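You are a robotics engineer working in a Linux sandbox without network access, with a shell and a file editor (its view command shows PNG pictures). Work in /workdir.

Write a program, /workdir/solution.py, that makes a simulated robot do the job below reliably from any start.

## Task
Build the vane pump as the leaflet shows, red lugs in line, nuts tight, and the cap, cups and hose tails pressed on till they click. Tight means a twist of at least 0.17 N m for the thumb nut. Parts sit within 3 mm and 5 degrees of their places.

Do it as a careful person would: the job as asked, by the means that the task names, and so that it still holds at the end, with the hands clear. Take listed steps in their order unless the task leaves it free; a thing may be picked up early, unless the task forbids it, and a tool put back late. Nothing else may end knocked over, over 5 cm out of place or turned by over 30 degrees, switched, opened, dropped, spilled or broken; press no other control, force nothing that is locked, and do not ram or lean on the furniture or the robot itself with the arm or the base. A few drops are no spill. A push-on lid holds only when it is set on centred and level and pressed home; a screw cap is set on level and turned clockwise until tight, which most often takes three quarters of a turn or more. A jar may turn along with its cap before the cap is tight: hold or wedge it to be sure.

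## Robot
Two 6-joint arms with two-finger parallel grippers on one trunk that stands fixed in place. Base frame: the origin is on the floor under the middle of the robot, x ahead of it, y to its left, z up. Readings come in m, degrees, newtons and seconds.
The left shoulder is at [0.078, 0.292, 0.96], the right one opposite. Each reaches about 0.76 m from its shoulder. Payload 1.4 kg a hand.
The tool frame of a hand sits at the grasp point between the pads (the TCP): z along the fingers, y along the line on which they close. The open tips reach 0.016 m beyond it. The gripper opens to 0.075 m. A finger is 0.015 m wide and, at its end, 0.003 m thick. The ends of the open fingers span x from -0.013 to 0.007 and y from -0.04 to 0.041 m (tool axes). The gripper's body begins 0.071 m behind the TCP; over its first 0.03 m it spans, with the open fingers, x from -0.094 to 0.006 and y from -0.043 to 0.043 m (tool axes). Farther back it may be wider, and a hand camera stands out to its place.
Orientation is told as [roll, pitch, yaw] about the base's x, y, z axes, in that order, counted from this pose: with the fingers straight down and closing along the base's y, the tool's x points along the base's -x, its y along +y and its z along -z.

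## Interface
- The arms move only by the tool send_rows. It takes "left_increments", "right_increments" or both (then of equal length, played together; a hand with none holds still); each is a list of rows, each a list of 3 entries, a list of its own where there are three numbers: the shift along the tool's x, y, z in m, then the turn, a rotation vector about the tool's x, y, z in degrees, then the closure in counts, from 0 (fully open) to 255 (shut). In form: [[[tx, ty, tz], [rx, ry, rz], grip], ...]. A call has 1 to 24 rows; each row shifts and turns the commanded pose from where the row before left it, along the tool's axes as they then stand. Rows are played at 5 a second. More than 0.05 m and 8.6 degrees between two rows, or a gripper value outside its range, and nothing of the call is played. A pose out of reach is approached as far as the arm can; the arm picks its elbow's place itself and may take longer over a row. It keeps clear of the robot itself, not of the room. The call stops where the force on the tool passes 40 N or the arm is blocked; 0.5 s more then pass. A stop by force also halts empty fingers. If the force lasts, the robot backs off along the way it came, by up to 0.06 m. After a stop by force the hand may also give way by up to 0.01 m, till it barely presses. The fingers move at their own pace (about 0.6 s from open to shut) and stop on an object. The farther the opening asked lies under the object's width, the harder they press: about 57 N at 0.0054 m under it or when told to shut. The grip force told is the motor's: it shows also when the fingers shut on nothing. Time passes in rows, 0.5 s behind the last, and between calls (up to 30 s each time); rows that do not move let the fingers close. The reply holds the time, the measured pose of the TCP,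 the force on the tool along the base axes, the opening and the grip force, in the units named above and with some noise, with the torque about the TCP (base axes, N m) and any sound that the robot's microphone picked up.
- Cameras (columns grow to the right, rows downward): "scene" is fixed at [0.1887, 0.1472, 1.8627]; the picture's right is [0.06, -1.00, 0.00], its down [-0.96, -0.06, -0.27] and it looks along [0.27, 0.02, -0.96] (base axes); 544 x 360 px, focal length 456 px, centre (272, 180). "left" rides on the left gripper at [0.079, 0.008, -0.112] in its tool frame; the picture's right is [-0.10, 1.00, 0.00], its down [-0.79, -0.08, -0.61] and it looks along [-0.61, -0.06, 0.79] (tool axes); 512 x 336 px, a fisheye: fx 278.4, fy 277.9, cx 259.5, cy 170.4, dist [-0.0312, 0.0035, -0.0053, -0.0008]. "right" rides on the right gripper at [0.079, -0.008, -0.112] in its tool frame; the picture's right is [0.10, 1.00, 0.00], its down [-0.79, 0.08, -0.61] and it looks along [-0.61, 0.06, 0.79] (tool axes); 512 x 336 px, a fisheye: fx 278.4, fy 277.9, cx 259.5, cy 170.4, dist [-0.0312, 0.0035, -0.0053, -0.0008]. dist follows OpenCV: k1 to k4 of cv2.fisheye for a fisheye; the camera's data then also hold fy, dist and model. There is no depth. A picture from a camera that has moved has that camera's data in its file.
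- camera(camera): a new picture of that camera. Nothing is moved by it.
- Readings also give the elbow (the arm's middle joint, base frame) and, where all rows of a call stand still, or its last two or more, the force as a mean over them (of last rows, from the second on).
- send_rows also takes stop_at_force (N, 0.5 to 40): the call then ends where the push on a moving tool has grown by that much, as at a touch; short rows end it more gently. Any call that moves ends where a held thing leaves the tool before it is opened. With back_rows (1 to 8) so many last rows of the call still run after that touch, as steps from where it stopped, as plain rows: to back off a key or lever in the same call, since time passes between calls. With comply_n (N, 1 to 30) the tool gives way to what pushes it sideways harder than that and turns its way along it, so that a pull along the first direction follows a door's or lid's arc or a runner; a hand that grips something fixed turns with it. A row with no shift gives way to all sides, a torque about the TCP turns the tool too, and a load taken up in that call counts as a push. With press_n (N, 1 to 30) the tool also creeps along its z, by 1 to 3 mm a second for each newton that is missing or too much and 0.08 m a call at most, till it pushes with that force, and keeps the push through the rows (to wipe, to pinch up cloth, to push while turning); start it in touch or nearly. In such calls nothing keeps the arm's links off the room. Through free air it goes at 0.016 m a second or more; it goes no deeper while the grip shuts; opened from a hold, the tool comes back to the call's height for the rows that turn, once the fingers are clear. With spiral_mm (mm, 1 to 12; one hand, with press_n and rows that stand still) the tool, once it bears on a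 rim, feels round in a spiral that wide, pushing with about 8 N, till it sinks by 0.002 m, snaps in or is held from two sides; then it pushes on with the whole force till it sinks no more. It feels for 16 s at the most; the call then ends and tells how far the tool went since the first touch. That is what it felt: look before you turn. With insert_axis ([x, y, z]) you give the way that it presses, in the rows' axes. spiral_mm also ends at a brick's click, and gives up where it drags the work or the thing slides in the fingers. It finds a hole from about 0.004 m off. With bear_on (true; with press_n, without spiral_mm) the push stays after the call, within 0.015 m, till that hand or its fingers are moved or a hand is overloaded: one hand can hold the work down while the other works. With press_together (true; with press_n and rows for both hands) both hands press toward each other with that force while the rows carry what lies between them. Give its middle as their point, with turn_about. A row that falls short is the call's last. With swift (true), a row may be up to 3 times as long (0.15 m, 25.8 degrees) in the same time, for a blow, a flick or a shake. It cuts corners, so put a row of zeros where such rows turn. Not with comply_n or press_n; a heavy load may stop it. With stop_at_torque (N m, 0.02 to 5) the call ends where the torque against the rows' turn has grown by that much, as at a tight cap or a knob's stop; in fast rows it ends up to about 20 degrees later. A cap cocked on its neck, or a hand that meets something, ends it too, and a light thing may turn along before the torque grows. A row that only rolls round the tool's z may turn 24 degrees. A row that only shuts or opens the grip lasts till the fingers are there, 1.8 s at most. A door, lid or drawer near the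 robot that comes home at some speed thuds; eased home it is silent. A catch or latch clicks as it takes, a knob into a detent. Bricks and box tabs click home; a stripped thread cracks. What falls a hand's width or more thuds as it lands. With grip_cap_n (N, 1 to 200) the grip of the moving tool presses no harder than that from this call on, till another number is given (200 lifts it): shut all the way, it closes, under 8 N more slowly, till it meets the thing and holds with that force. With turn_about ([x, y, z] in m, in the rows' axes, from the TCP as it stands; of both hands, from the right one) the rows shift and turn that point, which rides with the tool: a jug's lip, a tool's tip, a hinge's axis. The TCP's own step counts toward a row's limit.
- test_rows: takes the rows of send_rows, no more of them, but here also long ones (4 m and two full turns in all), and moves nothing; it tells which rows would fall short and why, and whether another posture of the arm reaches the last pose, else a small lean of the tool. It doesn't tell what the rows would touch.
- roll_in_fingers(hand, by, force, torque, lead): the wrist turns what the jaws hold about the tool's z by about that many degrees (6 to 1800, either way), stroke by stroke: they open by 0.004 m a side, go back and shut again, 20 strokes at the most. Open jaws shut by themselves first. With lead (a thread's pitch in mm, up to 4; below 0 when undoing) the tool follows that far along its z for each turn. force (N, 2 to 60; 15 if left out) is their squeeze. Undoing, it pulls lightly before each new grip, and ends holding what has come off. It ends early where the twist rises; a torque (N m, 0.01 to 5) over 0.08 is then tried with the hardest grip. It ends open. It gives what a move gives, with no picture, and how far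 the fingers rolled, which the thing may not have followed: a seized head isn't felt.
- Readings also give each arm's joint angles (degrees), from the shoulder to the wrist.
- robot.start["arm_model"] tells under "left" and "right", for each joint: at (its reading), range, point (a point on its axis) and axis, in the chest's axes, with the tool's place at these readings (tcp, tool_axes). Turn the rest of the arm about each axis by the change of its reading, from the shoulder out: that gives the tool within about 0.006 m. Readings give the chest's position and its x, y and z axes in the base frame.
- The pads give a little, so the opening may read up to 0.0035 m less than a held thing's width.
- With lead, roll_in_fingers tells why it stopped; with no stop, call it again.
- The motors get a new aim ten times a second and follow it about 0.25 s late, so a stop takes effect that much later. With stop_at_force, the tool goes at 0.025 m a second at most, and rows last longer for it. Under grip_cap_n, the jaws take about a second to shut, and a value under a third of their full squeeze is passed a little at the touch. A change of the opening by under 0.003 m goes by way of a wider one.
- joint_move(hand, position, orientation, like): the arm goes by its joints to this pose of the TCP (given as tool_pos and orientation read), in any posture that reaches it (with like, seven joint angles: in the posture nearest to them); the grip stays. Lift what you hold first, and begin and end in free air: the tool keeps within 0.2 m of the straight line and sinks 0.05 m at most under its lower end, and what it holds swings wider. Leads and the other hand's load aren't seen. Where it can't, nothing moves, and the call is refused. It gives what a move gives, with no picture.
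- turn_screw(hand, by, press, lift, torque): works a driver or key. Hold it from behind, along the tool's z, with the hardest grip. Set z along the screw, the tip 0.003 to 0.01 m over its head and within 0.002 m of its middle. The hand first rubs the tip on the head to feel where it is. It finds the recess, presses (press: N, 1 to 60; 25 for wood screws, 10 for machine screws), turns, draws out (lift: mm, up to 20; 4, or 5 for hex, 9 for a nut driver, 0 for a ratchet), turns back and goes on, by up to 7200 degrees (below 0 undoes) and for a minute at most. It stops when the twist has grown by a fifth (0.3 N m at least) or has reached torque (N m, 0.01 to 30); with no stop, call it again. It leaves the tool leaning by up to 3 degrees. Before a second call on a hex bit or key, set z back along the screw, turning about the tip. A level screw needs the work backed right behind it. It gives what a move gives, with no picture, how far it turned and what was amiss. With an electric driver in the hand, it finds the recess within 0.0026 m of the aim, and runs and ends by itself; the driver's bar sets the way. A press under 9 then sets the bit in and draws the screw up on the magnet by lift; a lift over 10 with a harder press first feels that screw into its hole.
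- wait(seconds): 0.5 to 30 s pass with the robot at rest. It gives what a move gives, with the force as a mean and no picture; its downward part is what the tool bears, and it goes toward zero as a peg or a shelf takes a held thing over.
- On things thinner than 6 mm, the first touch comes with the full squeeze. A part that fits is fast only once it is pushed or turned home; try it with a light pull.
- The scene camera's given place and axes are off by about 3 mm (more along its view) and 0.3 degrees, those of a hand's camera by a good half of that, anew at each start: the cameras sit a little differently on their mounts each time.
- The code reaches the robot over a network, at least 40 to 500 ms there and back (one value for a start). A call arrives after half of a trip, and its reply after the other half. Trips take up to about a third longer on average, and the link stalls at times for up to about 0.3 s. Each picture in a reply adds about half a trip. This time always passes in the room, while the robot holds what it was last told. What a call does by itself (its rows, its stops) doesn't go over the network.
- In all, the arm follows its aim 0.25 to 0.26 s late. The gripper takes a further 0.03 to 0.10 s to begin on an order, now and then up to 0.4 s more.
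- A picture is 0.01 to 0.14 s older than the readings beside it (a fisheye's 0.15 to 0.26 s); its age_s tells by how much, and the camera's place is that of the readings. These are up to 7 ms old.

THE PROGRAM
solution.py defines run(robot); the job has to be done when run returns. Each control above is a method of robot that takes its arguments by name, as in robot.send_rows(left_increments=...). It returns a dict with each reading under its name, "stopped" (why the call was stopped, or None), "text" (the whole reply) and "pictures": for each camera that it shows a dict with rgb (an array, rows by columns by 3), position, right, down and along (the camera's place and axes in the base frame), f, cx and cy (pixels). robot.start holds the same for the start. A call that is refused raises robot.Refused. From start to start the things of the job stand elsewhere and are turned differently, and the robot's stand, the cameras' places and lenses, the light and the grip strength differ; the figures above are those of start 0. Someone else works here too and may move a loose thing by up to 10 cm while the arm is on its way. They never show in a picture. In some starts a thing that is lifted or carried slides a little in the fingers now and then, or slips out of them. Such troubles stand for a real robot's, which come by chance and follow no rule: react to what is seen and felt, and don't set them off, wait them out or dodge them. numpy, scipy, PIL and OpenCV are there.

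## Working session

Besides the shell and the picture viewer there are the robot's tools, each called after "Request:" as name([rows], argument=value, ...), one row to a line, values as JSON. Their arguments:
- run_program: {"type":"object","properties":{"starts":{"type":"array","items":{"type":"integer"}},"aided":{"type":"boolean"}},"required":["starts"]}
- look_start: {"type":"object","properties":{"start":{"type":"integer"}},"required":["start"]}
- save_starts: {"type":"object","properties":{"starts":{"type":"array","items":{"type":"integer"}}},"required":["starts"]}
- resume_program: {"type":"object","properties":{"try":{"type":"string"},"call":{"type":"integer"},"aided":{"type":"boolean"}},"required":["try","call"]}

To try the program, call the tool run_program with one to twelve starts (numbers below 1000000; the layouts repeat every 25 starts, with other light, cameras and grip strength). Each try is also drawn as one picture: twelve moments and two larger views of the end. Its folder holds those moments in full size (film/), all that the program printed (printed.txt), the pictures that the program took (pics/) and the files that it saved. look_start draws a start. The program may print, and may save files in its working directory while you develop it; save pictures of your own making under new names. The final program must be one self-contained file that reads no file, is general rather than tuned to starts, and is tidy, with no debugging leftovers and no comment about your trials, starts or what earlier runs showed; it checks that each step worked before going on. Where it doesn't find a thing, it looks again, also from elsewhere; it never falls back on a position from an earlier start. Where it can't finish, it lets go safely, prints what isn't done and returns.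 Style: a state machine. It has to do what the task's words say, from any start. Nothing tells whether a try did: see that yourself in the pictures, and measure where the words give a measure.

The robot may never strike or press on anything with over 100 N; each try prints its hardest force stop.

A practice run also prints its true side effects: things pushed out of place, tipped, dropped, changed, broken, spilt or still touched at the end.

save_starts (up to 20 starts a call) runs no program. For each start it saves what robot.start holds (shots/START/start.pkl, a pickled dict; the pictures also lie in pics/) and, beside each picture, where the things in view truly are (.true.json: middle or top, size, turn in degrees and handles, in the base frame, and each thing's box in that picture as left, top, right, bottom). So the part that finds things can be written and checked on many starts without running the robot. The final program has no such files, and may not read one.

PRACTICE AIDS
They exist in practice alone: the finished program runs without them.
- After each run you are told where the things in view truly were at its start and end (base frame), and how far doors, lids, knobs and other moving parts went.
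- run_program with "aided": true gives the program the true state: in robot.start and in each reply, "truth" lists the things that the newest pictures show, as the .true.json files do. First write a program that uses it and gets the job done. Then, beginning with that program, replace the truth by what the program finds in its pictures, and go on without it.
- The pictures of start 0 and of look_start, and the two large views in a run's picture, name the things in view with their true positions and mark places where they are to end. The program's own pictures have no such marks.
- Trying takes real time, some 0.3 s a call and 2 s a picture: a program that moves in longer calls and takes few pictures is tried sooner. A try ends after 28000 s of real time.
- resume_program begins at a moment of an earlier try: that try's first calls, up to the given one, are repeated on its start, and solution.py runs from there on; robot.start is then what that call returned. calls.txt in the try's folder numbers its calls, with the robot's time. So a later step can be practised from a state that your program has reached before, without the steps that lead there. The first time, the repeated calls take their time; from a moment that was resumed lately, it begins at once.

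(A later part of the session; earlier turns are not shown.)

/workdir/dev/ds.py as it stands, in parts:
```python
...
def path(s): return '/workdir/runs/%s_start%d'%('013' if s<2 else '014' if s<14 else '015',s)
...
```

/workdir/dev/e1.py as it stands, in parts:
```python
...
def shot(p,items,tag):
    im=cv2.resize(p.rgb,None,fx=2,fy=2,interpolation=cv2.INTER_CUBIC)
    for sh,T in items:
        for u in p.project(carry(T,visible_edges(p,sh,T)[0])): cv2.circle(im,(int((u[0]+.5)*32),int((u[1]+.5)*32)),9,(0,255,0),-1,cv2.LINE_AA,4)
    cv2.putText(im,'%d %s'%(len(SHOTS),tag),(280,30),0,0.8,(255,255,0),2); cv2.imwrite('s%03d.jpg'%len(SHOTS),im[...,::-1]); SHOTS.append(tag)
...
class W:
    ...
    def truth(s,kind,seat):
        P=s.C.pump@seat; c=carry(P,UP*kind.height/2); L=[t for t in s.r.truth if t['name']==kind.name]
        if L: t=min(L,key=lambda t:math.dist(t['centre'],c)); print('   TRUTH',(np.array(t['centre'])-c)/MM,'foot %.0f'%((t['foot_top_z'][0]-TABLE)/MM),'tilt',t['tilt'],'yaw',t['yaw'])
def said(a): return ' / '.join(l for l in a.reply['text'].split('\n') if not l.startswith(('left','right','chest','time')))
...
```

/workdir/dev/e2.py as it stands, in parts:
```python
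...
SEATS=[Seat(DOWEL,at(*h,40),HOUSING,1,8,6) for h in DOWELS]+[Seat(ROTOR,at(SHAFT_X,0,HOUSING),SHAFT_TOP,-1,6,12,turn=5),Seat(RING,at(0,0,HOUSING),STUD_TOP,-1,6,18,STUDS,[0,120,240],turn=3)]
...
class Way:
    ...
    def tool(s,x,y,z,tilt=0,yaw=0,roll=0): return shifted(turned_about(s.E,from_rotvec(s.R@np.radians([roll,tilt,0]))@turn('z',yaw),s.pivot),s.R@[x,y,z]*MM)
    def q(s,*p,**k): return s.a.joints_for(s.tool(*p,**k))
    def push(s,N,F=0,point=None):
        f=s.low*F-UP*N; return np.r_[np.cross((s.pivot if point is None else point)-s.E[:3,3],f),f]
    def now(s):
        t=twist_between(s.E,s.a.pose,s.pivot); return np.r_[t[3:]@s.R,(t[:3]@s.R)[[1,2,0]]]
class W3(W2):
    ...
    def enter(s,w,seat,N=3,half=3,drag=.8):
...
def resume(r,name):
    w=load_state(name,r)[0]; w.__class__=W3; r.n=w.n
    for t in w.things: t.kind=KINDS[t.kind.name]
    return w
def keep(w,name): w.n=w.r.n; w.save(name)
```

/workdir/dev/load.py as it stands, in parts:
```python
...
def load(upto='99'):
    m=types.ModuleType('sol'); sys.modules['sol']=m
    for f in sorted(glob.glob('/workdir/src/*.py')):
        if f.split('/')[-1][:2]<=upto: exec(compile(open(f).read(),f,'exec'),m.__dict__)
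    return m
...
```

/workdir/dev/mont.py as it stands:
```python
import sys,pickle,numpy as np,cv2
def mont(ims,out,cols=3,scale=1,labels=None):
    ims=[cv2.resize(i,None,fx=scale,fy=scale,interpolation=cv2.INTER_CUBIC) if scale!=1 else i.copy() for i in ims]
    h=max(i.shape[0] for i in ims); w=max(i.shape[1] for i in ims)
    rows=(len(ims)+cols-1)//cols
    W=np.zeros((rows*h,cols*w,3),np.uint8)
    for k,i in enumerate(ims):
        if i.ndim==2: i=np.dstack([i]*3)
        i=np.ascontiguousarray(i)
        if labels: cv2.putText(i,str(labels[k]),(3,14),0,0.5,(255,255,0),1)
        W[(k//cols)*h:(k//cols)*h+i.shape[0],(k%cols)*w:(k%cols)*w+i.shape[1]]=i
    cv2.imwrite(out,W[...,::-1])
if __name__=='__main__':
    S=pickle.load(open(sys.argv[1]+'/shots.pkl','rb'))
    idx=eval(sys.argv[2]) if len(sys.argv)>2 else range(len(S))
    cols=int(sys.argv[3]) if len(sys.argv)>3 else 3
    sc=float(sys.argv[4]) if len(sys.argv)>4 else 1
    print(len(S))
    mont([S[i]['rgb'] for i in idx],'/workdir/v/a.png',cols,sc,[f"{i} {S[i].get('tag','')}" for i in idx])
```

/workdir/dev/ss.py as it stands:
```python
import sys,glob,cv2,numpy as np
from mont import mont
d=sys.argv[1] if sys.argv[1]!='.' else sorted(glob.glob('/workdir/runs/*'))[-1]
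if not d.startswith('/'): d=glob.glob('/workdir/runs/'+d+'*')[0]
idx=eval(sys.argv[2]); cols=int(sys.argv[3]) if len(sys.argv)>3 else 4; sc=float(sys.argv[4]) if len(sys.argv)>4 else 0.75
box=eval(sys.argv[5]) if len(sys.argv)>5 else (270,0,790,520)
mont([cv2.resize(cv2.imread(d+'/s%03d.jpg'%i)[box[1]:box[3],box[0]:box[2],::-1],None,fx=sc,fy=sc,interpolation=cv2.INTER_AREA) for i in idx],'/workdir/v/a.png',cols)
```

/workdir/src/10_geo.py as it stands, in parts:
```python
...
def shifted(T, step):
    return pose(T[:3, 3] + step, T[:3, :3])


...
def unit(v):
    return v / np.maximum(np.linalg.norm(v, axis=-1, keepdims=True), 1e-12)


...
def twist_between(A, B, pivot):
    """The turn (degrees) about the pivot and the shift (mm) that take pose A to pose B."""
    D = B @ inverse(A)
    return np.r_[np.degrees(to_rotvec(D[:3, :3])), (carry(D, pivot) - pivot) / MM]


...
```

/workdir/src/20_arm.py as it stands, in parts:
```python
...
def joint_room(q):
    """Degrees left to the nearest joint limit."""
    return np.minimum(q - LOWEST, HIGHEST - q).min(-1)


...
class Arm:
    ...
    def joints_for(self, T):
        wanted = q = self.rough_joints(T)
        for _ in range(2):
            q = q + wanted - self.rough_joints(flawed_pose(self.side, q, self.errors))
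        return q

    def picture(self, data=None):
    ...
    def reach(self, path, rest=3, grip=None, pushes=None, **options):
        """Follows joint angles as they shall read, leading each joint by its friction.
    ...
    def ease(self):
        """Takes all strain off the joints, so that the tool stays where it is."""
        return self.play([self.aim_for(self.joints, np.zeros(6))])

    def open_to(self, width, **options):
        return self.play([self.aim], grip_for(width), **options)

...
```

Request:
resume_program(try="033_start21", call=149, aided=true)

```text
start 21: the program ran to its end; ended at 398 s after 96 calls; force stops 1, the hardest at 40 N; side effects: vp nut0 is still touched; picture: runs/034_start21/film.png
truly, at the start (base frame, m): slotted rotor middle [0.302, -0.022, 0.755], turned -81.0 degrees; cylinder ring middle [0.504, 0.246, 0.755], turned 70.0 degrees; end plate middle [0.471, 0.421, 0.75], turned 111.0 degrees; carbon vane middle [0.306, 0.421, 0.763], turned -2.0 degrees; carbon vane middle [0.305, 0.389, 0.763], turned -2.0 degrees; carbon vane middle [0.303, 0.357, 0.763], turned -2.0 degrees; carbon vane middle [0.302, 0.325, 0.763], turned -2.0 degrees; ball bearing middle [0.25, -0.294, 0.744], turned 21.0 degrees; felt filter middle [0.251, -0.128, 0.753], turned 59.0 degrees; felt filter middle [0.309, -0.38, 0.753], turned -70.0 degrees; thumb nut middle [0.262, -0.209, 0.752], turned 109.0 degrees; thumb nut middle [0.596, -0.365, 0.752], turned 136.0 degrees; thumb nut middle [0.611, -0.287, 0.752], turned -83.0 degrees; blue hose tail middle [0.594, 0.037, 0.761], turned 133.0 degrees; red hose tail middle [0.481, -0.206, 0.761], turned 29.0 degrees; bearing cap middle [0.298, 0.094, 0.757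], turned -43.0 degrees
truly, at the end (base frame, m): cylinder ring middle [0.447, 0.045, 0.807], turned -90.0 degrees; end plate middle [0.447, 0.045, 0.832], turned -90.0 degrees; ball bearing middle [0.25, -0.294, 0.744], turned 21.0 degrees; felt filter middle [0.251, -0.128, 0.753], turned 59.0 degrees; felt filter middle [0.309, -0.38, 0.753], turned -70.0 degrees; thumb nut middle [0.493, 0.051, 0.871], turned 154.0 degrees; thumb nut middle [0.596, -0.365, 0.752], turned 136.0 degrees; thumb nut middle [0.611, -0.287, 0.752], turned -83.0 degrees; blue hose tail middle [0.594, 0.037, 0.761], turned 133.0 degrees; red hose tail middle [0.481, -0.206, 0.761], turned 29.0 degrees; bearing cap middle [0.298, 0.094, 0.757], turned -43.0 degrees; filter cup middle [0.557, -0.117, 0.76], turned 8.0 degrees; filter cup middle [0.436, -0.403, 0.76], turned -31.0 degrees; vane pump base middle [0.447, 0.045, 0.794], turned -90.0 degrees; leaflet middle [0.764, -0.029, 0.873], turned -91.0 degrees; parts board middle [0.367, -0.21, 0.753], turned -90.0 degrees
```

```bash
cd /workdir; cat $(ls -d runs/* | tail -1)/log.txt
```

```text
## carbon vane 3.8 left [-15.   8. 148.   6.  84. -16.] lift 12.3 call 149 t 243.7
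   look hover 0.82 58 [-0.87  3.82 -0.47  0.77] sd [1.4  0.26 1.39]
   at [-2.52 -0.05 -1.33]
   at [-1.06  0.14 -0.34]
   look at 0.75 59 [-0.19 -0.7  -0.57  1.25] sd [1.41 0.25 1.18]
   closed 4.2 30.7 [-0.89  1.12  0.19]
   held lifted 0.91 25 [ 0.31  0.14 -0.37 -0.15 -0.02 -0.12]
   held over 0.59 25 [ 0.01 -0.02  0.04 -0.01  0.02  0.04]
   pump 0.75 194 [-0.31  0.19 -0.41 -0.23 -0.09  0.04]
   q [ 29.  38.  78.  55.  72. -59.]
   way 99.5 low -117
saved h5 at 160
   try 0 [-1.38 -2.59 -5.13  7.7 ] [ 1.86 -1.09 -5.42  7.62] [-1.21 -2.54 -9.31  0.33  0.07 -0.91] 
   sink [ -1.88  -3.05 -13.75   0.05  -0.35  -0.02] [ 1.5 -1.8  5.6]
   sink [ -2.01  -2.91 -13.76   0.11  -0.55  -0.11] [ 2.4 -2.   5.3]
   done True [ -2.11  -2.71 -13.27   0.11  -0.55  -0.11] over seat 16.7
   TRUTH [-1.22  1.34  1.3 ] foot 52 tilt 0 yaw -91.0
saved w5 at 170
## carbon vane 2.6 left [-22.  10. 146.   7.  82. -23.] lift 17.1 call 170 t 277.5
   look hover 0.78 58 [-1.03  3.24 -0.2   1.03] sd [1.45 0.26 1.39]
   at [-2.37 -0.32  0.46]
   at [-2.61 -0.23 -1.52]
   at [0.35 1.02 1.53]
   look at 0.85 59 [ 0.11 -0.7  -0.27  1.16] sd [1.44 0.25 1.15]
   closed 4.2 30.8 [-0.59  0.91  0.18]
   held lifted 0.96 25 [ 0.11 -0.62 -0.11 -0.32 -0.06 -0.15]
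   held over 0.73 25 [ 0.04  0.02 -0.14  0.03 -0.04  0.03]
   pump 0.82 676 [ 0.07 -0.03 -0.08  0.18  0.07 -0.37]
   q [ 36.  34.  84.  47. 101.  35.]
   way 2.8 low 91
saved h6 at 182
   try 0 [-3.24 -0.38  1.18  8.16] [3.21 1.09 0.31 7.76] [ -1.47   2.26 -10.1    0.4   -0.08   0.79] 
   sink [ -1.36   2.24 -16.4   -0.21  -0.61   0.24] [-2.2  2.6  3.6]
   done True [ -1.72   1.88 -16.02  -0.21  -0.61   0.24] over seat 13.4
   TRUTH [-1.41  1.12  1.3 ] foot 52 tilt 0 yaw 0.0
saved w6 at 191
## carbon vane 3.7 left [-25.  20. 131.  22.  86. -27.] lift 13.6 call 191 t 309.7
   look hover 0.74 59 [-1.12  4.49 -0.1   0.88] sd [1.15 0.25 1.43]
   at [-1.49  0.39  0.63]
   look at 0.81 60 [ 0.15 -0.53 -0.59  1.54] sd [1.14 0.23 1.3 ]
   closed 4.2 30.0 [-0.69  0.61 -0.01]
   held lifted 0.94 29 [ 0.38 -0.14 -0.27 -0.39  0.   -0.07]
   held over 0.88 30 [0.03 0.14 0.19 0.03 0.08 0.1 ]
   pump 0.77 223 [-0.1   0.24 -0.14 -0.02  0.77 -0.2 ]
   q [ 37.  51.  54.  69.  82. -53.]
   way 5.3 low -179
saved h7 at 201
   try 0 [-3.02  1.99  0.17  7.8 ] [ 3.06 -1.   -6.28  7.65] [  1.34  -1.04 -10.75  -0.29   0.03  -0.05] 
   sink [  0.94  -0.7  -14.7    0.05  -0.04   0.08] [-0.3 -0.8  0.7]
   sink [  1.16  -1.04 -15.78   0.09  -0.21  -0.2 ] [-3.7  1.4  4.9]
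   done True [  0.34  -1.05 -14.28   0.31  -0.17  -0.23] over seat 16.1
   TRUTH [-1.19  0.94  1.3 ] foot 52 tilt 0 yaw -90.0
saved w7 at 211
## end plate 1.0 left [-18.  49.  85.  45. 100.  77.] lift 0.0 call 211 t 340.2
   look hover 0.76 299 [ 0.33 -0.58 -2.15  1.75] sd [0.12 0.2  0.35]
   at [-1.44  2.63  0.82]
   at [-1.34  2.43  0.72]
   at [-1.34  2.43  0.62]
   at [-1.24  2.33  0.62]
   look at 0.73 292 [-0.19  0.74 -1.99 -0.19] sd [0.11 0.16 0.23]
   closed 37.2 49.7 [0.19 1.8  0.4 ]
   held lifted 0.78 264 [ 0.18 -0.07 -0.14 -1.53 -0.14 -0.39]
   held over 0.79 263 [ 0.09  0.09  0.07  0.08  0.05 -0.09]
   pump 0.95 67 [-0.19 -0.22 -0.26 -1.18 -0.42  0.56]
   q [ 35.  47.  57.  72.  80. -69.]
   way 0.5 low -180
saved h8 at 226
   try 0 [ 1.2   0.3  -5.67  5.29] [-1.58 -0.28 -8.86  4.32] [ 1.01 -0.34 -9.59 -0.17 -0.11  0.2 ] 
   sink [  0.46  -1.1  -24.55   0.02   0.03   0.13] [-4.8  3.5  0.4]
   done True [  0.25  -1.86 -23.94   0.18   0.14   0.29] over seat 0.3
   TRUTH [-3.71  0.14  0.95] foot 82 tilt 0 yaw -90.0
saved w8 at 235
## thumb nut 0.2 left [68. 66. 51. 44. 87. -6.] lift 0.2 call 235 t 382.8
   look hover 0.81 104 [ 0.    0.75  0.59 -3.94] sd [0.28 0.91 1.11]
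   at [ 0.06 -0.47  1.38]
   look at 0.77 114 [-0.    1.8   0.42  0.73] sd [0.22 0.73 0.61]
   closed 20.7 29.7 [-0.21 -0.7   0.97]
   held lifted 0.83 65 [ 0.16 -0.26 -0.08 -0.23 -0.27 -0.3 ]
   held over 0.82 64 [ 0.11 -0.21 -0.04  0.05 -0.04 -0.  ]
   pump 0.80 149 [-0.1   0.03 -0.06  0.1   0.66 -0.03]
   q [29. 46. 61. 53. 89.  0.]
   way 0.2 low -180
saved h9 at 245
real 135.89404845237732
```

```bash
cd /workdir
grep -n -i -B14 -A3 "stop" runs/034_start21/trace.txt | grep -v "^[0-9]*-right\|chest" | cut -c1-220 | head -40; python - <<'E'
import pickle,numpy as np
np.set_printoptions(linewidth=200,suppress=True,precision=1)
L=pickle.load(open('/workdir/runs/034_start21/lags.pkl','rb'))
for i,l in enumerate(L):
    if not l['ok']: print(i,l['side'],l['q0'],l['q'],l['aims'][-1],l['force'],l['width'],len(l['aims']))
E
```

```text
941-left_grasp_force: 30.9
942-left_joint angles: [36.3, 52.1, 0.0, 60.3, 62.6, 81.4, -53.4]
943-left_elbow: [0.244, 0.1652, 1.122]
952-left joints allow a turn about the tool's z of: [60.0, -180.0]
955:stops so far: 1, the hardest at 40 N
956:stopped in row 2 (left hand): the force on the tool passed its limit at 40 N (the readings are from after the stop); the commanded pose is now the measured one
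957-206 send_rows {'left_increments': 8}
958-time: 335.0
959-left_tool_pos: [0.447, 0.0285, 0.838]
--
964-left_grasp_force: 29.9
965-left_joint angles: [36.3, 52.0, 0.0, 60.7, 62.3, 81.6, -53.5]
966-left_elbow: [0.244, 0.1652, 1.122]
975-left joints allow a turn about the tool's z of: [60.0, -180.0]
978:stops so far: 1, the hardest at 40 N
979-207 send_rows {'left_increments': 1}
980-time: 335.9
981-left_tool_pos: [0.4476, 0.0281, 0.8395]
--
986-left_grasp_force: 30.9
987-left_joint angles: [36.4, 52.0, 0.0, 60.5, 62.3, 81.7, -53.5]
988-left_elbow: [0.244, 0.165, 1.123]
997-left joints allow a turn about the tool's z of: [60.0, -180.0]
1000:stops so far: 1, the hardest at 40 N
1001-208 send_rows {'left_increments': 1}
1002-time: 336.8
1003-left_tool_pos: [0.4476, 0.028, 0.8394]
--
1008-left_grasp_force: 30.8
1009-left_joint angles: [36.4, 52.0, 0.0, 60.5, 62.3, 81.7, -53.5]
1010-left_elbow: [0.2429, 0.1648, 1.1231]
1019-left joints allow a turn about the tool's z of: [60.0, -180.0]
1022:stops so far: 1, the hardest at 40 N
1023-209 send_rows {'left_increments': 1}
1024-time: 337.9
1025-left_tool_pos: [0.4489, 0.0271, 0.8392]
--
1032-left_joint angles: [36.4, 51.9, 0.0, 60.6, 61.9, 81.8, -53.5]
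1033-left_elbow: [0.2429, 0.1648, 1.1231]
1043-left joints allow a turn about the tool's z of: [60.0, -180.0]
41 left [ 36.3  52.3  59.1  64.   81.5 -53.4] [ 36.3  52.1  60.3  62.6  81.4 -53.4] [ 36.1  54.4  61.   61.8  81.  -53.6] [-0.3 -0.8  0.7] 4.199999999999999 8
```

```bash
cd /workdir/dev; ls ../runs/034_start21/s*.jpg | wc -l; python ss.py 034 '[3,4,18,19,22,23]' 3 0.6 '(150,0,900,672)'
```

```text
24
```

View /workdir/v/a.png

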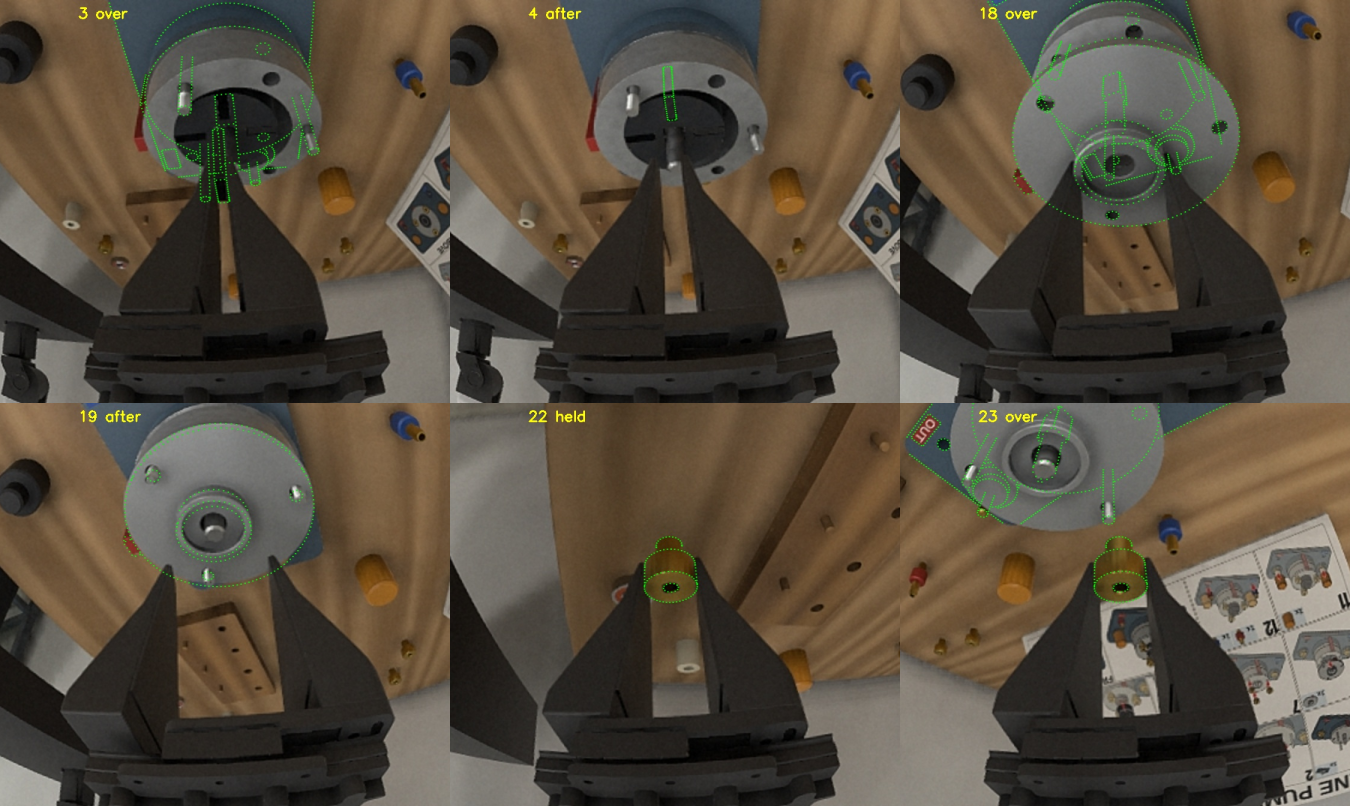

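```bash
cd /workdir; cat > solution.py <<'E'
import sys,os; sys.path.insert(0,'/workdir/dev')
from e2 import *
@logged
def run(robot):
    r=Tap(robot); w=resume(r,'/workdir/runs/034_start21/h9.pkl'); seat=SEATS[9]; y=w.w; a=y.a
    z0=w.enter(y,seat); print('z0',z0,said(a))
    def look(tag):
        p=a.picture(); shot(p,[],tag); w.truth(NUT,seat.place)
    look('entered'); keep(w,'n0')
    print([(t,round(joint_room(y.q(0,0,0,0,t)))) for t in range(-120,121,15)])
    for t in (10,20,30,40,50,40,30,20,10,0,-10,-20,-30,-40,-50):
        n=y.now(); a.reach([y.q(n[0],n[1],n[2],0,u) for u in np.linspace(n[4],t,4)[1:]],0,pushes=y.push(4)); print(t,y.now(),a.force,a.torque,said(a))
    look('turned')
E
```

```text
(no output)
```

Request:
resume_program(try="034_start21", call=245, aided=true)

```text
start 21: the program ran to its end; ended at 430 s after 23 calls; force stops 1, the hardest at 40 N; side effects: vp nut0 is still touched; picture: runs/035_start21/film.png
truly, at the start (base frame, m): slotted rotor middle [0.302, -0.022, 0.755], turned -81.0 degrees; cylinder ring middle [0.504, 0.246, 0.755], turned 70.0 degrees; end plate middle [0.471, 0.421, 0.75], turned 111.0 degrees; carbon vane middle [0.306, 0.421, 0.763], turned -2.0 degrees; carbon vane middle [0.305, 0.389, 0.763], turned -2.0 degrees; carbon vane middle [0.303, 0.357, 0.763], turned -2.0 degrees; carbon vane middle [0.302, 0.325, 0.763], turned -2.0 degrees; ball bearing middle [0.25, -0.294, 0.744], turned 21.0 degrees; felt filter middle [0.251, -0.128, 0.753], turned 59.0 degrees; felt filter middle [0.309, -0.38, 0.753], turned -70.0 degrees; thumb nut middle [0.262, -0.209, 0.752], turned 109.0 degrees; thumb nut middle [0.596, -0.365, 0.752], turned 136.0 degrees; thumb nut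 middle [0.611, -0.287, 0.752], turned -83.0 degrees; blue hose tail middle [0.594, 0.037, 0.761], turned 133.0 degrees; red hose tail middle [0.481, -0.206, 0.761], turned 29.0 degrees; bearing cap middle [0.298, 0.094, 0.757], turned -43.0 degrees
truly, at the end (base frame, m): cylinder ring middle [0.447, 0.045, 0.807], turned -90.0 degrees; end plate middle [0.447, 0.045, 0.832], turned -90.0 degrees; ball bearing middle [0.25, -0.294, 0.744], turned 21.0 degrees; felt filter middle [0.251, -0.128, 0.753], turned 59.0 degrees; felt filter middle [0.309, -0.38, 0.753], turned -70.0 degrees; thumb nut middle [0.492, 0.045, 0.848], turned 60.0 degrees; thumb nut middle [0.596, -0.365, 0.752], turned 136.0 degrees; thumb nut middle [0.611, -0.287, 0.752], turned -83.0 degrees; blue hose tail middle [0.594, 0.037, 0.761], turned 133.0 degrees; red hose tail middle [0.481, -0.206, 0.761], turned 29.0 degrees; bearing cap middle [0.298, 0.094, 0.757], turned -43.0 degrees; filter cup middle [0.557, -0.117, 0.76], turned 8.0 degrees; filter cup middle [0.436, -0.403, 0.76], turned -31.0 degrees; vane pump base middle [0.447, 0.045, 0.794], turned -90.0 degrees; leaflet middle [0.764, -0.029, 0.873], turned -91.0 degrees; parts board middle [0.367, -0.21, 0.753], turned -90.0 degrees
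```

```bash
cd /workdir; cat $(ls -d runs/* | tail -1)/log.txt | cut -c1-260
```

```text
   try 0 [ 4.56 -2.   -1.83  7.44] [-11.89  -1.18  -5.2    9.31] [-9.18 -1.7  -8.64  1.63  0.09 -0.3 ] 
   try 1 [ 3.47 -0.62 -1.83  7.64] [-3.96  1.17 -1.14  8.23] [-1.51  1.39 -5.95  0.24 -0.1   0.27] 
z0 -2.3837772953667598 stops so far: 1, the hardest at 40 N
   TRUTH [-0.21  0.18  6.8 ] foot 96 tilt 0 yaw 154.0
saved n0 at 252
[(-120, -21), (-105, -16), (-90, 1), (-75, 12), (-60, 20), (-45, 27), (-30, 32), (-15, 35), (0, 36), (15, 35), (30, 32), (45, 27), (60, 20), (75, 11), (90, 0), (105, -16), (120, -21)]
10 [-0.93  0.72 -6.11 -0.28  8.17 -0.06] [-5.6  4.3  1.9] [-0.1  -0.06 -0.31] stops so far: 1, the hardest at 40 N
20 [ 0.12  1.04 -5.96 -0.61 18.07 -0.11] [-0.4  0.5  3.6] [-0.05  0.04 -0.35] stops so far: 1, the hardest at 40 N
30 [ 1.    0.92 -6.08 -0.64 28.1   0.03] [-2.6  2.6  3. ] [-0.03 -0.04 -0.25] stops so far: 1, the hardest at 40 N
40 [ 1.37  2.   -5.82 -0.49 38.23  0.14] [ 1.7 -1.2  4.9] [-0.04 -0.01 -0.27] stops so far: 1, the hardest at 40 N
50 [ 0.16  1.67 -6.09 -0.36 47.83 -0.3 ] [-3.8  3.6  1.4] [-0.1  -0.06 -0.36] stops so far: 1, the hardest at 40 N
40 [ 0.04 -0.12 -5.82 -0.28 40.73 -0.18] [ 1.8 -1.6  3.9] [-0.12 -0.16  0.08] stops so far: 1, the hardest at 40 N
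30 [ 0.09 -0.27 -5.75 -0.21 30.37  0.07] [ 3.7 -4.1  2.9] [0.05 0.03 0.07] stops so far: 1, the hardest at 40 N
20 [ 0.31 -0.37 -5.81 -0.27 20.2   0.07] [ 3.8 -3.5  3.7] [ 0.02 -0.1   0.04] stops so far: 1, the hardest at 40 N
10 [ 0.35 -0.38 -5.94  0.06 10.2   0.13] [ 3.8 -3.4  3.9] [0.08 0.12 0.05] stops so far: 1, the hardest at 40 N
0 [ 0.35 -0.4  -6.13  0.05  0.43  0.18] [-2.2 -1.   1.5] [ 0.12 -0.11  0.07] stops so far: 1, the hardest at 40 N
-10 [ 0.65 -0.11 -6.46 -0.19 -9.83  0.22] [-3.5  1.6  2.1] [ 0.03 -0.11  0.05] stops so far: 1, the hardest at 40 N
-20 [  0.66  -0.    -6.57  -0.13 -19.63   0.11] [-4.9  2.   2.5] [-0.07 -0.06  0.09] stops so far: 1, the hardest at 40 N
-30 [  0.7    0.08  -6.48   0.1  -29.57   0.17] [-2.2  0.4  4.6] [-0.06  0.13  0.07] stops so far: 1, the hardest at 40 N
-40 [  0.38  -0.12  -6.26  -0.12 -39.44   0.25] [-1.6 -1.4  4.2] [-0.05 -0.13  0.05] stops so far: 1, the hardest at 40 N
-50 [  0.54  -0.08  -6.43  -0.23 -49.57   0.26] [-4.4  2.9  2.4] [-0.07 -0.12  0.01] stops so far: 1, the hardest at 40 N
   TRUTH [-0.21  0.18  6.8 ] foot 96 tilt 0 yaw 60.0
real 55.66086935997009
```

```bash
cd /workdir; cat >> dev/e2.py <<'E'
def screw(w,y,seat,A=60,strokes=20,look=True,cap=40):
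    a=y.a; c=y.now()[:3]; a.weight=0
    def arc(t0,t1,z): return [y.q(c[0],c[1],z,0,u) for u in np.linspace(t0,t1,math.ceil(abs(t1-t0)/8)+1)[1:]]
    for k in range(strokes):
        n=y.now(); a.reach(arc(n[4],-A,n[2]),0,pushes=y.push(2)); n=y.now(); tq=a.torque[2]; lag=twist_between(a.aim,a.reading,a.reading[:3,3])[2]
        print('   turn',k,n,'tq %.2f lag %.2f'%(tq,lag),a.force,said(a)[40:],'t',a.reply['time'])
        a.ease(); a.open_to(30)
        if look: p=a.picture(); w.truth(NUT,seat.place)
        if n[4]>-A+1.5 and k>1: return
        a.reach(arc(n[4],A,n[2]+.5),1); m=y.now(); a.open_to(0,grip_cap_n=cap); print('     back',m[:3],y.now()[:3],a.width,a.squeeze)
E
cat > solution.py <<'E'
import sys,os; sys.path.insert(0,'/workdir/dev')
from e2 import *
@logged
def run(robot):
    r=Tap(robot); w=resume(r,'/workdir/runs/035_start21/n0.pkl'); seat=SEATS[9]; y=w.w; a=y.a
    screw(w,y,seat,65); keep(w,'n1')
E
```

```text
(no output)
```

Request:
resume_program(try="035_start21", call=252, aided=true)

```text
start 21: the program ran to its end; ended at 619 s after 106 calls; force stops 0; side effects: none; picture: runs/036_start21/film.png
truly, at the start (base frame, m): slotted rotor middle [0.302, -0.022, 0.755], turned -81.0 degrees; cylinder ring middle [0.504, 0.246, 0.755], turned 70.0 degrees; end plate middle [0.471, 0.421, 0.75], turned 111.0 degrees; carbon vane middle [0.306, 0.421, 0.763], turned -2.0 degrees; carbon vane middle [0.305, 0.389, 0.763], turned -2.0 degrees; carbon vane middle [0.303, 0.357, 0.763], turned -2.0 degrees; carbon vane middle [0.302, 0.325, 0.763], turned -2.0 degrees; ball bearing middle [0.25, -0.294, 0.744], turned 21.0 degrees; felt filter middle [0.251, -0.128, 0.753], turned 59.0 degrees; felt filter middle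 [0.309, -0.38, 0.753], turned -70.0 degrees; thumb nut middle [0.262, -0.209, 0.752], turned 109.0 degrees; thumb nut middle [0.596, -0.365, 0.752], turned 136.0 degrees; thumb nut middle [0.611, -0.287, 0.752], turned -83.0 degrees; blue hose tail middle [0.594, 0.037, 0.761], turned 133.0 degrees; red hose tail middle [0.481, -0.206, 0.761], turned 29.0 degrees; bearing cap middle [0.298, 0.094, 0.757], turned -43.0 degrees
truly, at the end (base frame, m): cylinder ring middle [0.447, 0.045, 0.807], turned -90.0 degrees; end plate middle [0.447, 0.045, 0.832], turned -90.0 degrees; ball bearing middle [0.25, -0.294, 0.744], turned 21.0 degrees; felt filter middle [0.251, -0.128, 0.753], turned 59.0 degrees; felt filter middle [0.309, -0.38, 0.753], turned -70.0 degrees; thumb nut middle [0.492, 0.045, 0.842], turned 115.0 degrees; thumb nut middle [0.596, -0.365, 0.752], turned 136.0 degrees; thumb nut middle [0.611, -0.287, 0.752], turned -83.0 degrees; blue hose tail middle [0.594, 0.037, 0.761], turned 133.0 degrees; red hose tail middle [0.481, -0.206, 0.761], turned 29.0 degrees; bearing cap middle [0.298, 0.094, 0.757], turned -43.0 degrees; filter cup middle [0.557, -0.117, 0.76], turned 8.0 degrees; filter cup middle [0.436, -0.403, 0.76], turned -31.0 degrees; vane pump base middle [0.447, 0.045, 0.794], turned -90.0 degrees; leaflet middle [0.764, -0.029, 0.873], turned -91.0 degrees; parts board middle [0.367, -0.21, 0.753], turned -90.0 degrees
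```

```bash
cd /workdir; cat $(ls -d runs/* | tail -1)/log.txt | cut -c1-200
```

```text
   turn 0 [ -0.14   1.29  -5.44   0.08 -64.65   0.33] tq 0.05 lag 0.37 [-1.4 -0.8  0.5]  t 412.4
   TRUTH [-0.21  0.18  6.8 ] foot 96 tilt 0 yaw 89.0
     back [-2.28  0.89 -3.09] [-1.02  0.34 -3.11] 20.5 39.0
   turn 1 [ -0.45   1.18  -3.41  -0.56 -64.71   0.17] tq 0.05 lag 0.29 [ 3.3 -1.9  3.9]  t 424.8
   TRUTH [-0.21  0.18  5.8 ] foot 95 tilt 0 yaw -41.0
     back [-1.33  0.72 -0.93] [-1.11  0.32 -1.32] 20.5 38.7
   turn 2 [ -0.3    1.52  -2.12  -0.56 -64.61   0.17] tq 0.04 lag 0.39 [-8.4  2.6  0.6]  t 437.0
   TRUTH [-0.21  0.18  5.8 ] foot 95 tilt 0 yaw -171.0
     back [-0.7   0.31 -0.32] [-0.91  0.24 -0.03] 20.799999999999997 39.6
   turn 3 [ -0.46   1.66  -1.01  -0.27 -64.44   0.11] tq 0.08 lag 0.56 [-5.3  2.1  0.2]  t 449.1
   TRUTH [-0.21  0.18  5.8 ] foot 95 tilt 0 yaw 58.0
     back [-2.13  0.99 -0.4 ] [-1.16  0.48 -0.12] 20.799999999999997 39.8
   turn 4 [ -0.02   1.19  -1.11  -0.48 -64.3   -0.14] tq 0.05 lag 0.69 [-4.1  1.   0.6]  t 461.0
   TRUTH [-0.21  0.18  4.8 ] foot 94 tilt 0 yaw -71.0
     back [-1.68  1.32 -0.43] [-0.78  1.34 -0.45] 20.799999999999997 39.0
   turn 5 [  0.27   0.77  -1.61  -0.54 -64.84  -0.06] tq 0.00 lag 0.15 [-6.1  2.4  0.7]  t 472.7
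   TRUTH [-0.21  0.18  4.8 ] foot 94 tilt 0 yaw 160.0
     back [-1.71  2.33 -1.48] [-0.52  1.08 -2.16] 20.5 38.6
   turn 6 [  0.19   0.27  -3.1   -0.72 -64.63  -0.17] tq 0.04 lag 0.35 [-6.2  2.9  0.9]  t 484.6
   TRUTH [-0.21  0.18  4.8 ] foot 94 tilt 0 yaw 30.0
     back [-3.33  1.77 -2.84] [-0.88  0.69 -2.94] 20.5 40.1
   turn 7 [ -0.36   1.51  -3.67  -0.08 -64.68  -0.  ] tq 0.04 lag 0.32 [-5.5  2.9  0.3]  t 496.8
   TRUTH [-0.21  0.18  3.8 ] foot 93 tilt 0 yaw -100.0
     back [-1.42  2.24 -3.41] [-0.69  1.83 -3.62] 20.5 40.4
   turn 8 [  0.35   0.23  -4.06  -0.43 -64.27  -0.22] tq 0.00 lag 0.71 [-2.4  0.3  1.4]  t 509.5
   TRUTH [-0.21  0.18  3.8 ] foot 93 tilt 0 yaw 130.0
     back [-2.02  3.71 -4.01] [ 0.2   2.69 -3.93] 20.5 39.7
   turn 9 [  1.03  -0.16  -4.79  -0.95 -64.46  -0.2 ] tq 0.03 lag 0.50 [-7.5  4.   1. ]  t 521.2
   TRUTH [-0.21  0.18  3.8 ] foot 93 tilt 0 yaw 0.0
     back [-0.66  2.8  -4.1 ] [ 0.46  2.84 -3.92] 20.5 38.6
   turn 10 [  1.03  -1.01  -4.57  -0.88 -64.36  -0.5 ] tq 0.05 lag 0.60 [-6.5  2.2  1.3]  t 532.9
   TRUTH [-0.21  0.18  2.8 ] foot 92 tilt 0 yaw -129.0
     back [-1.69  3.76 -3.64] [-0.12  2.95 -4.35] 20.7 38.8
   turn 11 [  0.91  -0.49  -4.96  -0.82 -63.93  -0.58] tq 0.10 lag 1.03 [-9.   3.4  1.3]  t 544.6
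   TRUTH [-0.21  0.18  2.8 ] foot 92 tilt 0 yaw 100.0
     back [-2.61  4.62 -3.46] [ 0.29  3.26 -3.67] 20.9 39.3
   turn 12 [  1.19   0.93  -4.19  -0.88 -64.46  -0.5 ] tq 0.08 lag 0.50 [-0.2  1.   2.7]  t 556.4
   TRUTH [-0.21  0.18  1.8 ] foot 91 tilt 0 yaw -30.0
     back [-1.    4.07 -3.34] [ 0.45  3.39 -3.73] 20.799999999999997 39.3
   turn 13 [  1.1   -1.44  -4.07  -1.09 -64.02  -0.75] tq 0.06 lag 0.93 [0.5 0.3 2.6]  t 568.2
   TRUTH [-0.21  0.18  1.8 ] foot 91 tilt 0 yaw -159.0
     back [-2.27  4.71 -3.14] [ 0.64  4.19 -3.56] 20.7 38.8
   turn 14 [  1.26   0.    -3.88  -0.97 -64.26  -0.56] tq 0.03 lag 0.71 [1.5 0.  2.4]  t 580.7
   TRUTH [-0.21  0.18  1.8 ] foot 91 tilt 0 yaw 73.0
     back [-1.84  6.67 -3.38] [ 1.25  4.69 -4.95] 20.5 39.6
   turn 15 [  2.11  -0.69  -5.46  -1.13 -64.18  -0.89] tq 0.04 lag 0.77 [-5.1  2.8  1.3]  t 592.6
   TRUTH [-0.21  0.18  0.8 ] foot 90 tilt 0 yaw -58.0
     back [-1.74  6.74 -4.46] [ 1.36  5.95 -5.09] 20.5 39.8
   turn 16 [  2.47  -1.26  -5.18  -1.54 -64.31  -1.03] tq 0.02 lag 0.63 [-3.8  3.2  1.8]  t 605.1
   TRUTH [-0.21  0.18  0.8 ] foot 90 tilt 0 yaw 173.0
     back [-0.89  6.79 -4.84] [ 1.48  6.02 -4.87] 20.5 40.2
   turn 17 [ -3.49   8.39  -5.32   0.47 -63.49   0.35] tq 0.19 lag 1.52 [ 0.9 -0.2  2.1]  t 616.9
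   TRUTH [-0.21  0.18  0.8 ] foot 90 tilt 0 yaw 115.0
saved n1 at 358
real 343.2367868423462
```

```bash
cd /workdir
cat >> dev/e2.py <<'E'
def wobble(y,c,Ax,Ay,per,cycles):
    a=y.a; E=y.tool(*c); side=unit(E[:3,1]*[1,1,0]); fore=np.cross(side,UP)
    ph=np.arange(1,per*cycles+1)*2*math.pi/per
    a.reach([a.joints_for(shifted(E,(fore*Ax*np.cos(u)-side*Ay*np.sin(u))*MM)) for u in ph],0,pushes=np.zeros(6))
E
cat > solution.py <<'E'
import sys,os; sys.path.insert(0,'/workdir/dev')
from e2 import *
@logged
def run(robot):
    r=Tap(robot); w=resume(r,'/workdir/runs/035_start21/n0.pkl'); seat=SEATS[9]; y=w.w; a=y.a
    c=y.now()[:3]; a.weight=0
    def arc(t0,t1,z): return [y.q(c[0],c[1],z,0,u) for u in np.linspace(t0,t1,math.ceil(abs(t1-t0)/8)+1)[1:]]
    a.reach(arc(0,-40,c[2]),0,pushes=y.push(2)); a.ease(); a.open_to(28,grip_cap_n=200); a.reach(arc(-40,0,c[2]-1),0,pushes=np.zeros(6)); a.open_to(23); c=c-[0,0,2]
    p=a.picture(); w.truth(NUT,seat.place)
    for Ax,Ay,per,cyc in ((7,8,8,1),(7,8,8,1),(7,12,8,1),(7,12,8,1),(9,16,8,1),(7,12,6,2),(7,12,6,2)):
        t=time.time(); wobble(y,c,Ax,Ay,per,cyc); print((Ax,Ay,per,cyc),y.now(),a.force,a.width,a.stopped,'%.1f'%(time.time()-t)); p=a.picture(); w.truth(NUT,seat.place); shot(p,[],'')
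E
```

```text
(no output)
```

Request:
resume_program(try="035_start21", call=252, aided=true)

```text
start 21: the program ran to its end; ended at 437 s after 20 calls; force stops 0; side effects: none; picture: runs/037_start21/film.png
truly, at the start (base frame, m): slotted rotor middle [0.302, -0.022, 0.755], turned -81.0 degrees; cylinder ring middle [0.504, 0.246, 0.755], turned 70.0 degrees; end plate middle [0.471, 0.421, 0.75], turned 111.0 degrees; carbon vane middle [0.306, 0.421, 0.763], turned -2.0 degrees; carbon vane middle [0.305, 0.389, 0.763], turned -2.0 degrees; carbon vane middle [0.303, 0.357, 0.763], turned -2.0 degrees; carbon vane middle [0.302, 0.325, 0.763], turned -2.0 degrees; ball bearing middle [0.25, -0.294, 0.744], turned 21.0 degrees; felt filter middle [0.251, -0.128, 0.753], turned 59.0 degrees; felt filter middle [0.309, -0.38, 0.753], turned -70.0 degrees; thumb nut middle [0.262, -0.209, 0.752], turned 109.0 degrees; thumb nut middle [0.596, -0.365, 0.752], turned 136.0 degrees; thumb nut middle [0.611, -0.287, 0.752], turned -83.0 degrees; blue hose tail middle [0.594, 0.037, 0.761], turned 133.0 degrees; red hose tail middle [0.481, -0.206, 0.761], turned 29.0 degrees; bearing cap middle [0.298, 0.094, 0.757], turned -43.0 degrees
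truly, at the end (base frame, m): cylinder ring middle [0.447, 0.045, 0.807], turned -90.0 degrees; end plate middle [0.447, 0.045, 0.832], turned -90.0 degrees; ball bearing middle [0.25, -0.294, 0.744], turned 21.0 degrees; felt filter middle [0.251, -0.128, 0.753], turned 59.0 degrees; felt filter middle [0.309, -0.38, 0.753], turned -70.0 degrees; thumb nut middle [0.492, 0.045, 0.848], turned 102.0 degrees; thumb nut middle [0.596, -0.365, 0.752], turned 136.0 degrees; thumb nut middle [0.611, -0.287, 0.752], turned -83.0 degrees; blue hose tail middle [0.594, 0.037, 0.761], turned 133.0 degrees; red hose tail middle [0.481, -0.206, 0.761], turned 29.0 degrees; bearing cap middle [0.298, 0.094, 0.757], turned -43.0 degrees; filter cup middle [0.557, -0.117, 0.76], turned 8.0 degrees; filter cup middle [0.436, -0.403, 0.76], turned -31.0 degrees; vane pump base middle [0.447, 0.045, 0.794], turned -90.0 degrees; leaflet middle [0.764, -0.029, 0.873], turned -91.0 degrees; parts board middle [0.367, -0.21, 0.753], turned -90.0 degrees
```

```bash
cd /workdir; cat $(ls -d runs/* | tail -1)/log.txt | cut -c1-200
```

```text
   TRUTH [-0.21  0.18  6.8 ] foot 96 tilt 0 yaw 115.0
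(7, 8, 8, 1) [-5.98  1.59 -7.47 -0.27 -0.03  0.37] [-4.7  3.3 -0.3] 22.7 None 4.0
   TRUTH [-0.21  0.18  6.8 ] foot 96 tilt 0 yaw 119.0
(7, 8, 8, 1) [-8.25  1.56 -7.41 -0.37  0.04  0.18] [-4.1  2.2 -0.5] 22.7 None 3.3
   TRUTH [-0.21  0.18  6.8 ] foot 96 tilt 0 yaw 121.0
(7, 12, 8, 1) [-7.15  1.86 -7.92 -0.67 -0.12  0.65] [-0.7  0.2  0.3] 22.7 None 3.6
   TRUTH [-0.21  0.18  6.8 ] foot 96 tilt 0 yaw 129.0
(7, 12, 8, 1) [-5.67  1.57 -7.19 -0.47 -0.09  0.27] [-6.7  4.6 -1. ] 22.7 None 5.1
   TRUTH [-0.21  0.18  6.8 ] foot 96 tilt 0 yaw 139.0
(9, 16, 8, 1) [-6.32  1.87 -7.52 -0.66  0.28  0.37] [-2.   0.9  0.1] 22.7 None 5.2
   TRUTH [-0.21  0.18  6.8 ] foot 96 tilt 0 yaw 152.0
(7, 12, 6, 2) [-9.33  0.75 -6.75  0.23 -0.07  0.46] [-4.7  3.4 -0.2] 22.7 None 6.1
   TRUTH [-0.21  0.18  6.8 ] foot 96 tilt 1 yaw -76.0
(7, 12, 6, 2) [-8.76  1.29 -6.38  0.03  0.2  -0.01] [0.  0.3 0.3] 22.7 None 6.5
   TRUTH [-0.21  0.18  6.8 ] foot 96 tilt 0 yaw 102.0
real 57.133204221725464
```

```bash
cd /workdir; sed -i 's/(fore\*Ax\*np.cos(u)-side\*Ay\*np.sin(u))/(fore*Ax*np.cos(u)+side*Ay*np.sin(u))/' dev/e2.py; sed -i 's/for Ax,Ay,per,cyc in .*/for Ax,Ay,per,cyc in ((7,12,8,1),(7,20,8,1),(10,20,8,1),(14,20,8,1),(14,30,8,1),(14,20,6,1)):/' solution.py
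```

```text
(no output)
```

Request:
resume_program(try="035_start21", call=252, aided=true)

```text
start 21: the program ran to its end; ended at 432 s after 18 calls; force stops 0; side effects: none; picture: runs/038_start21/film.png
truly, at the start (base frame, m): slotted rotor middle [0.302, -0.022, 0.755], turned -81.0 degrees; cylinder ring middle [0.504, 0.246, 0.755], turned 70.0 degrees; end plate middle [0.471, 0.421, 0.75], turned 111.0 degrees; carbon vane middle [0.306, 0.421, 0.763], turned -2.0 degrees; carbon vane middle [0.305, 0.389, 0.763], turned -2.0 degrees; carbon vane middle [0.303, 0.357, 0.763], turned -2.0 degrees; carbon vane middle [0.302, 0.325, 0.763], turned -2.0 degrees; ball bearing middle [0.25, -0.294, 0.744], turned 21.0 degrees; felt filter middle [0.251, -0.128, 0.753], turned 59.0 degrees; felt filter middle [0.309, -0.38, 0.753], turned -70.0 degrees; thumb nut middle [0.262, -0.209, 0.752], turned 109.0 degrees; thumb nut middle [0.596, -0.365, 0.752], turned 136.0 degrees; thumb nut middle [0.611, -0.287, 0.752], turned -83.0 degrees; blue hose tail middle [0.594, 0.037, 0.761], turned 133.0 degrees; red hose tail middle [0.481, -0.206, 0.761], turned 29.0 degrees; bearing cap middle [0.298, 0.094, 0.757], turned -43.0 degrees
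truly, at the end (base frame, m): cylinder ring middle [0.447, 0.045, 0.807], turned -90.0 degrees; end plate middle [0.447, 0.045, 0.832], turned -90.0 degrees; ball bearing middle [0.25, -0.294, 0.744], turned 21.0 degrees; felt filter middle [0.251, -0.128, 0.753], turned 59.0 degrees; felt filter middle [0.309, -0.38, 0.753], turned -70.0 degrees; thumb nut middle [0.492, 0.045, 0.848], turned -10.0 degrees; thumb nut middle [0.596, -0.365, 0.752], turned 136.0 degrees; thumb nut middle [0.611, -0.287, 0.752], turned -83.0 degrees; blue hose tail middle [0.594, 0.037, 0.761], turned 133.0 degrees; red hose tail middle [0.481, -0.206, 0.761], turned 29.0 degrees; bearing cap middle [0.298, 0.094, 0.757], turned -43.0 degrees; filter cup middle [0.557, -0.117, 0.76], turned 8.0 degrees; filter cup middle [0.436, -0.403, 0.76], turned -31.0 degrees; vane pump base middle [0.447, 0.045, 0.794], turned -90.0 degrees; leaflet middle [0.764, -0.029, 0.873], turned -91.0 degrees; parts board middle [0.367, -0.21, 0.753], turned -90.0 degrees
```

```bash
cd /workdir; cat $(ls -d runs/* | tail -1)/log.txt | cut -c1-200
```

```text
   TRUTH [-0.21  0.18  6.8 ] foot 96 tilt 0 yaw 114.0
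(7, 12, 8, 1) [-6.94  0.23 -7.37 -0.27  0.07 -0.2 ] [-5.   2.   0.4] 22.7 None 4.6
   TRUTH [-0.21  0.18  6.8 ] foot 96 tilt 0 yaw 114.0
(7, 20, 8, 1) [-7.59  0.65 -6.79 -0.27  0.37 -0.48] [-4.1  2.  -1.4] 22.7 None 4.5
   TRUTH [-0.21  0.18  6.8 ] foot 96 tilt 0 yaw 111.0
(10, 20, 8, 1) [-8.78  0.18 -6.95 -0.67  0.21 -0.58] [-3.5  0.7 -0.4] 22.7 None 5.6
   TRUTH [-0.21  0.18  6.8 ] foot 96 tilt 0 yaw 93.0
(14, 20, 8, 1) [-10.96   0.45  -6.78  -0.57   0.21  -0.29] [-6.2  3.8 -0.9] 22.7 None 4.3
   TRUTH [-0.21  0.18  6.8 ] foot 96 tilt 0 yaw 59.0
(14, 30, 8, 1) [-8.01  0.52 -7.21 -1.27  0.08 -0.49] [-2.1  1.3  0.5] 22.7 None 4.1
   TRUTH [-0.21  0.18  6.8 ] foot 96 tilt 0 yaw 29.0
(14, 20, 6, 1) [-12.83   1.32  -7.51  -0.58   0.01  -0.3 ] [-5.1  2.7 -0.5] 22.7 None 4.1
   TRUTH [-0.21  0.18  6.8 ] foot 96 tilt 0 yaw -10.0
real 47.85453510284424
```

```bash
cd /workdir
cat > solution.py <<'E'
import sys,os; sys.path.insert(0,'/workdir/dev')
from e2 import *
@logged
def run(robot):
    r=Tap(robot); w=resume(r,'/workdir/runs/036_start21/n1.pkl'); seat=SEATS[9]; y=w.w; a=y.a; a.sag=np.array([0,0,-.2,0,0,0])
    c=np.array([0,.7,-8.])
    def arc(t0,t1,z): return [y.q(c[0],c[1],z,0,u) for u in np.linspace(t0,t1,math.ceil(abs(t1-t0)/8)+1)[1:]]
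    a.reach(arc(-63,25,c[2]),2,pushes=np.zeros(6)); a.open_to(0,grip_cap_n=200); print(y.now(),a.width,a.squeeze); p=a.picture(); shot(p,[],''); w.truth(NUT,seat.place); c=y.now()[:3]; t=25
    for d in (2,2,3,5,8,10,10,10):
        a.reach(arc(t,t-d,c[2]),0,pushes=np.zeros(6)); t-=d; print(t,y.now(),a.torque,'lag %.2f'%twist_between(a.aim,a.reading,a.reading[:3,3])[2],a.width,said(a)); p=a.picture(); w.truth(NUT,seat.place)
    shot(p,[],'')
E
```

```text
(no output)
```

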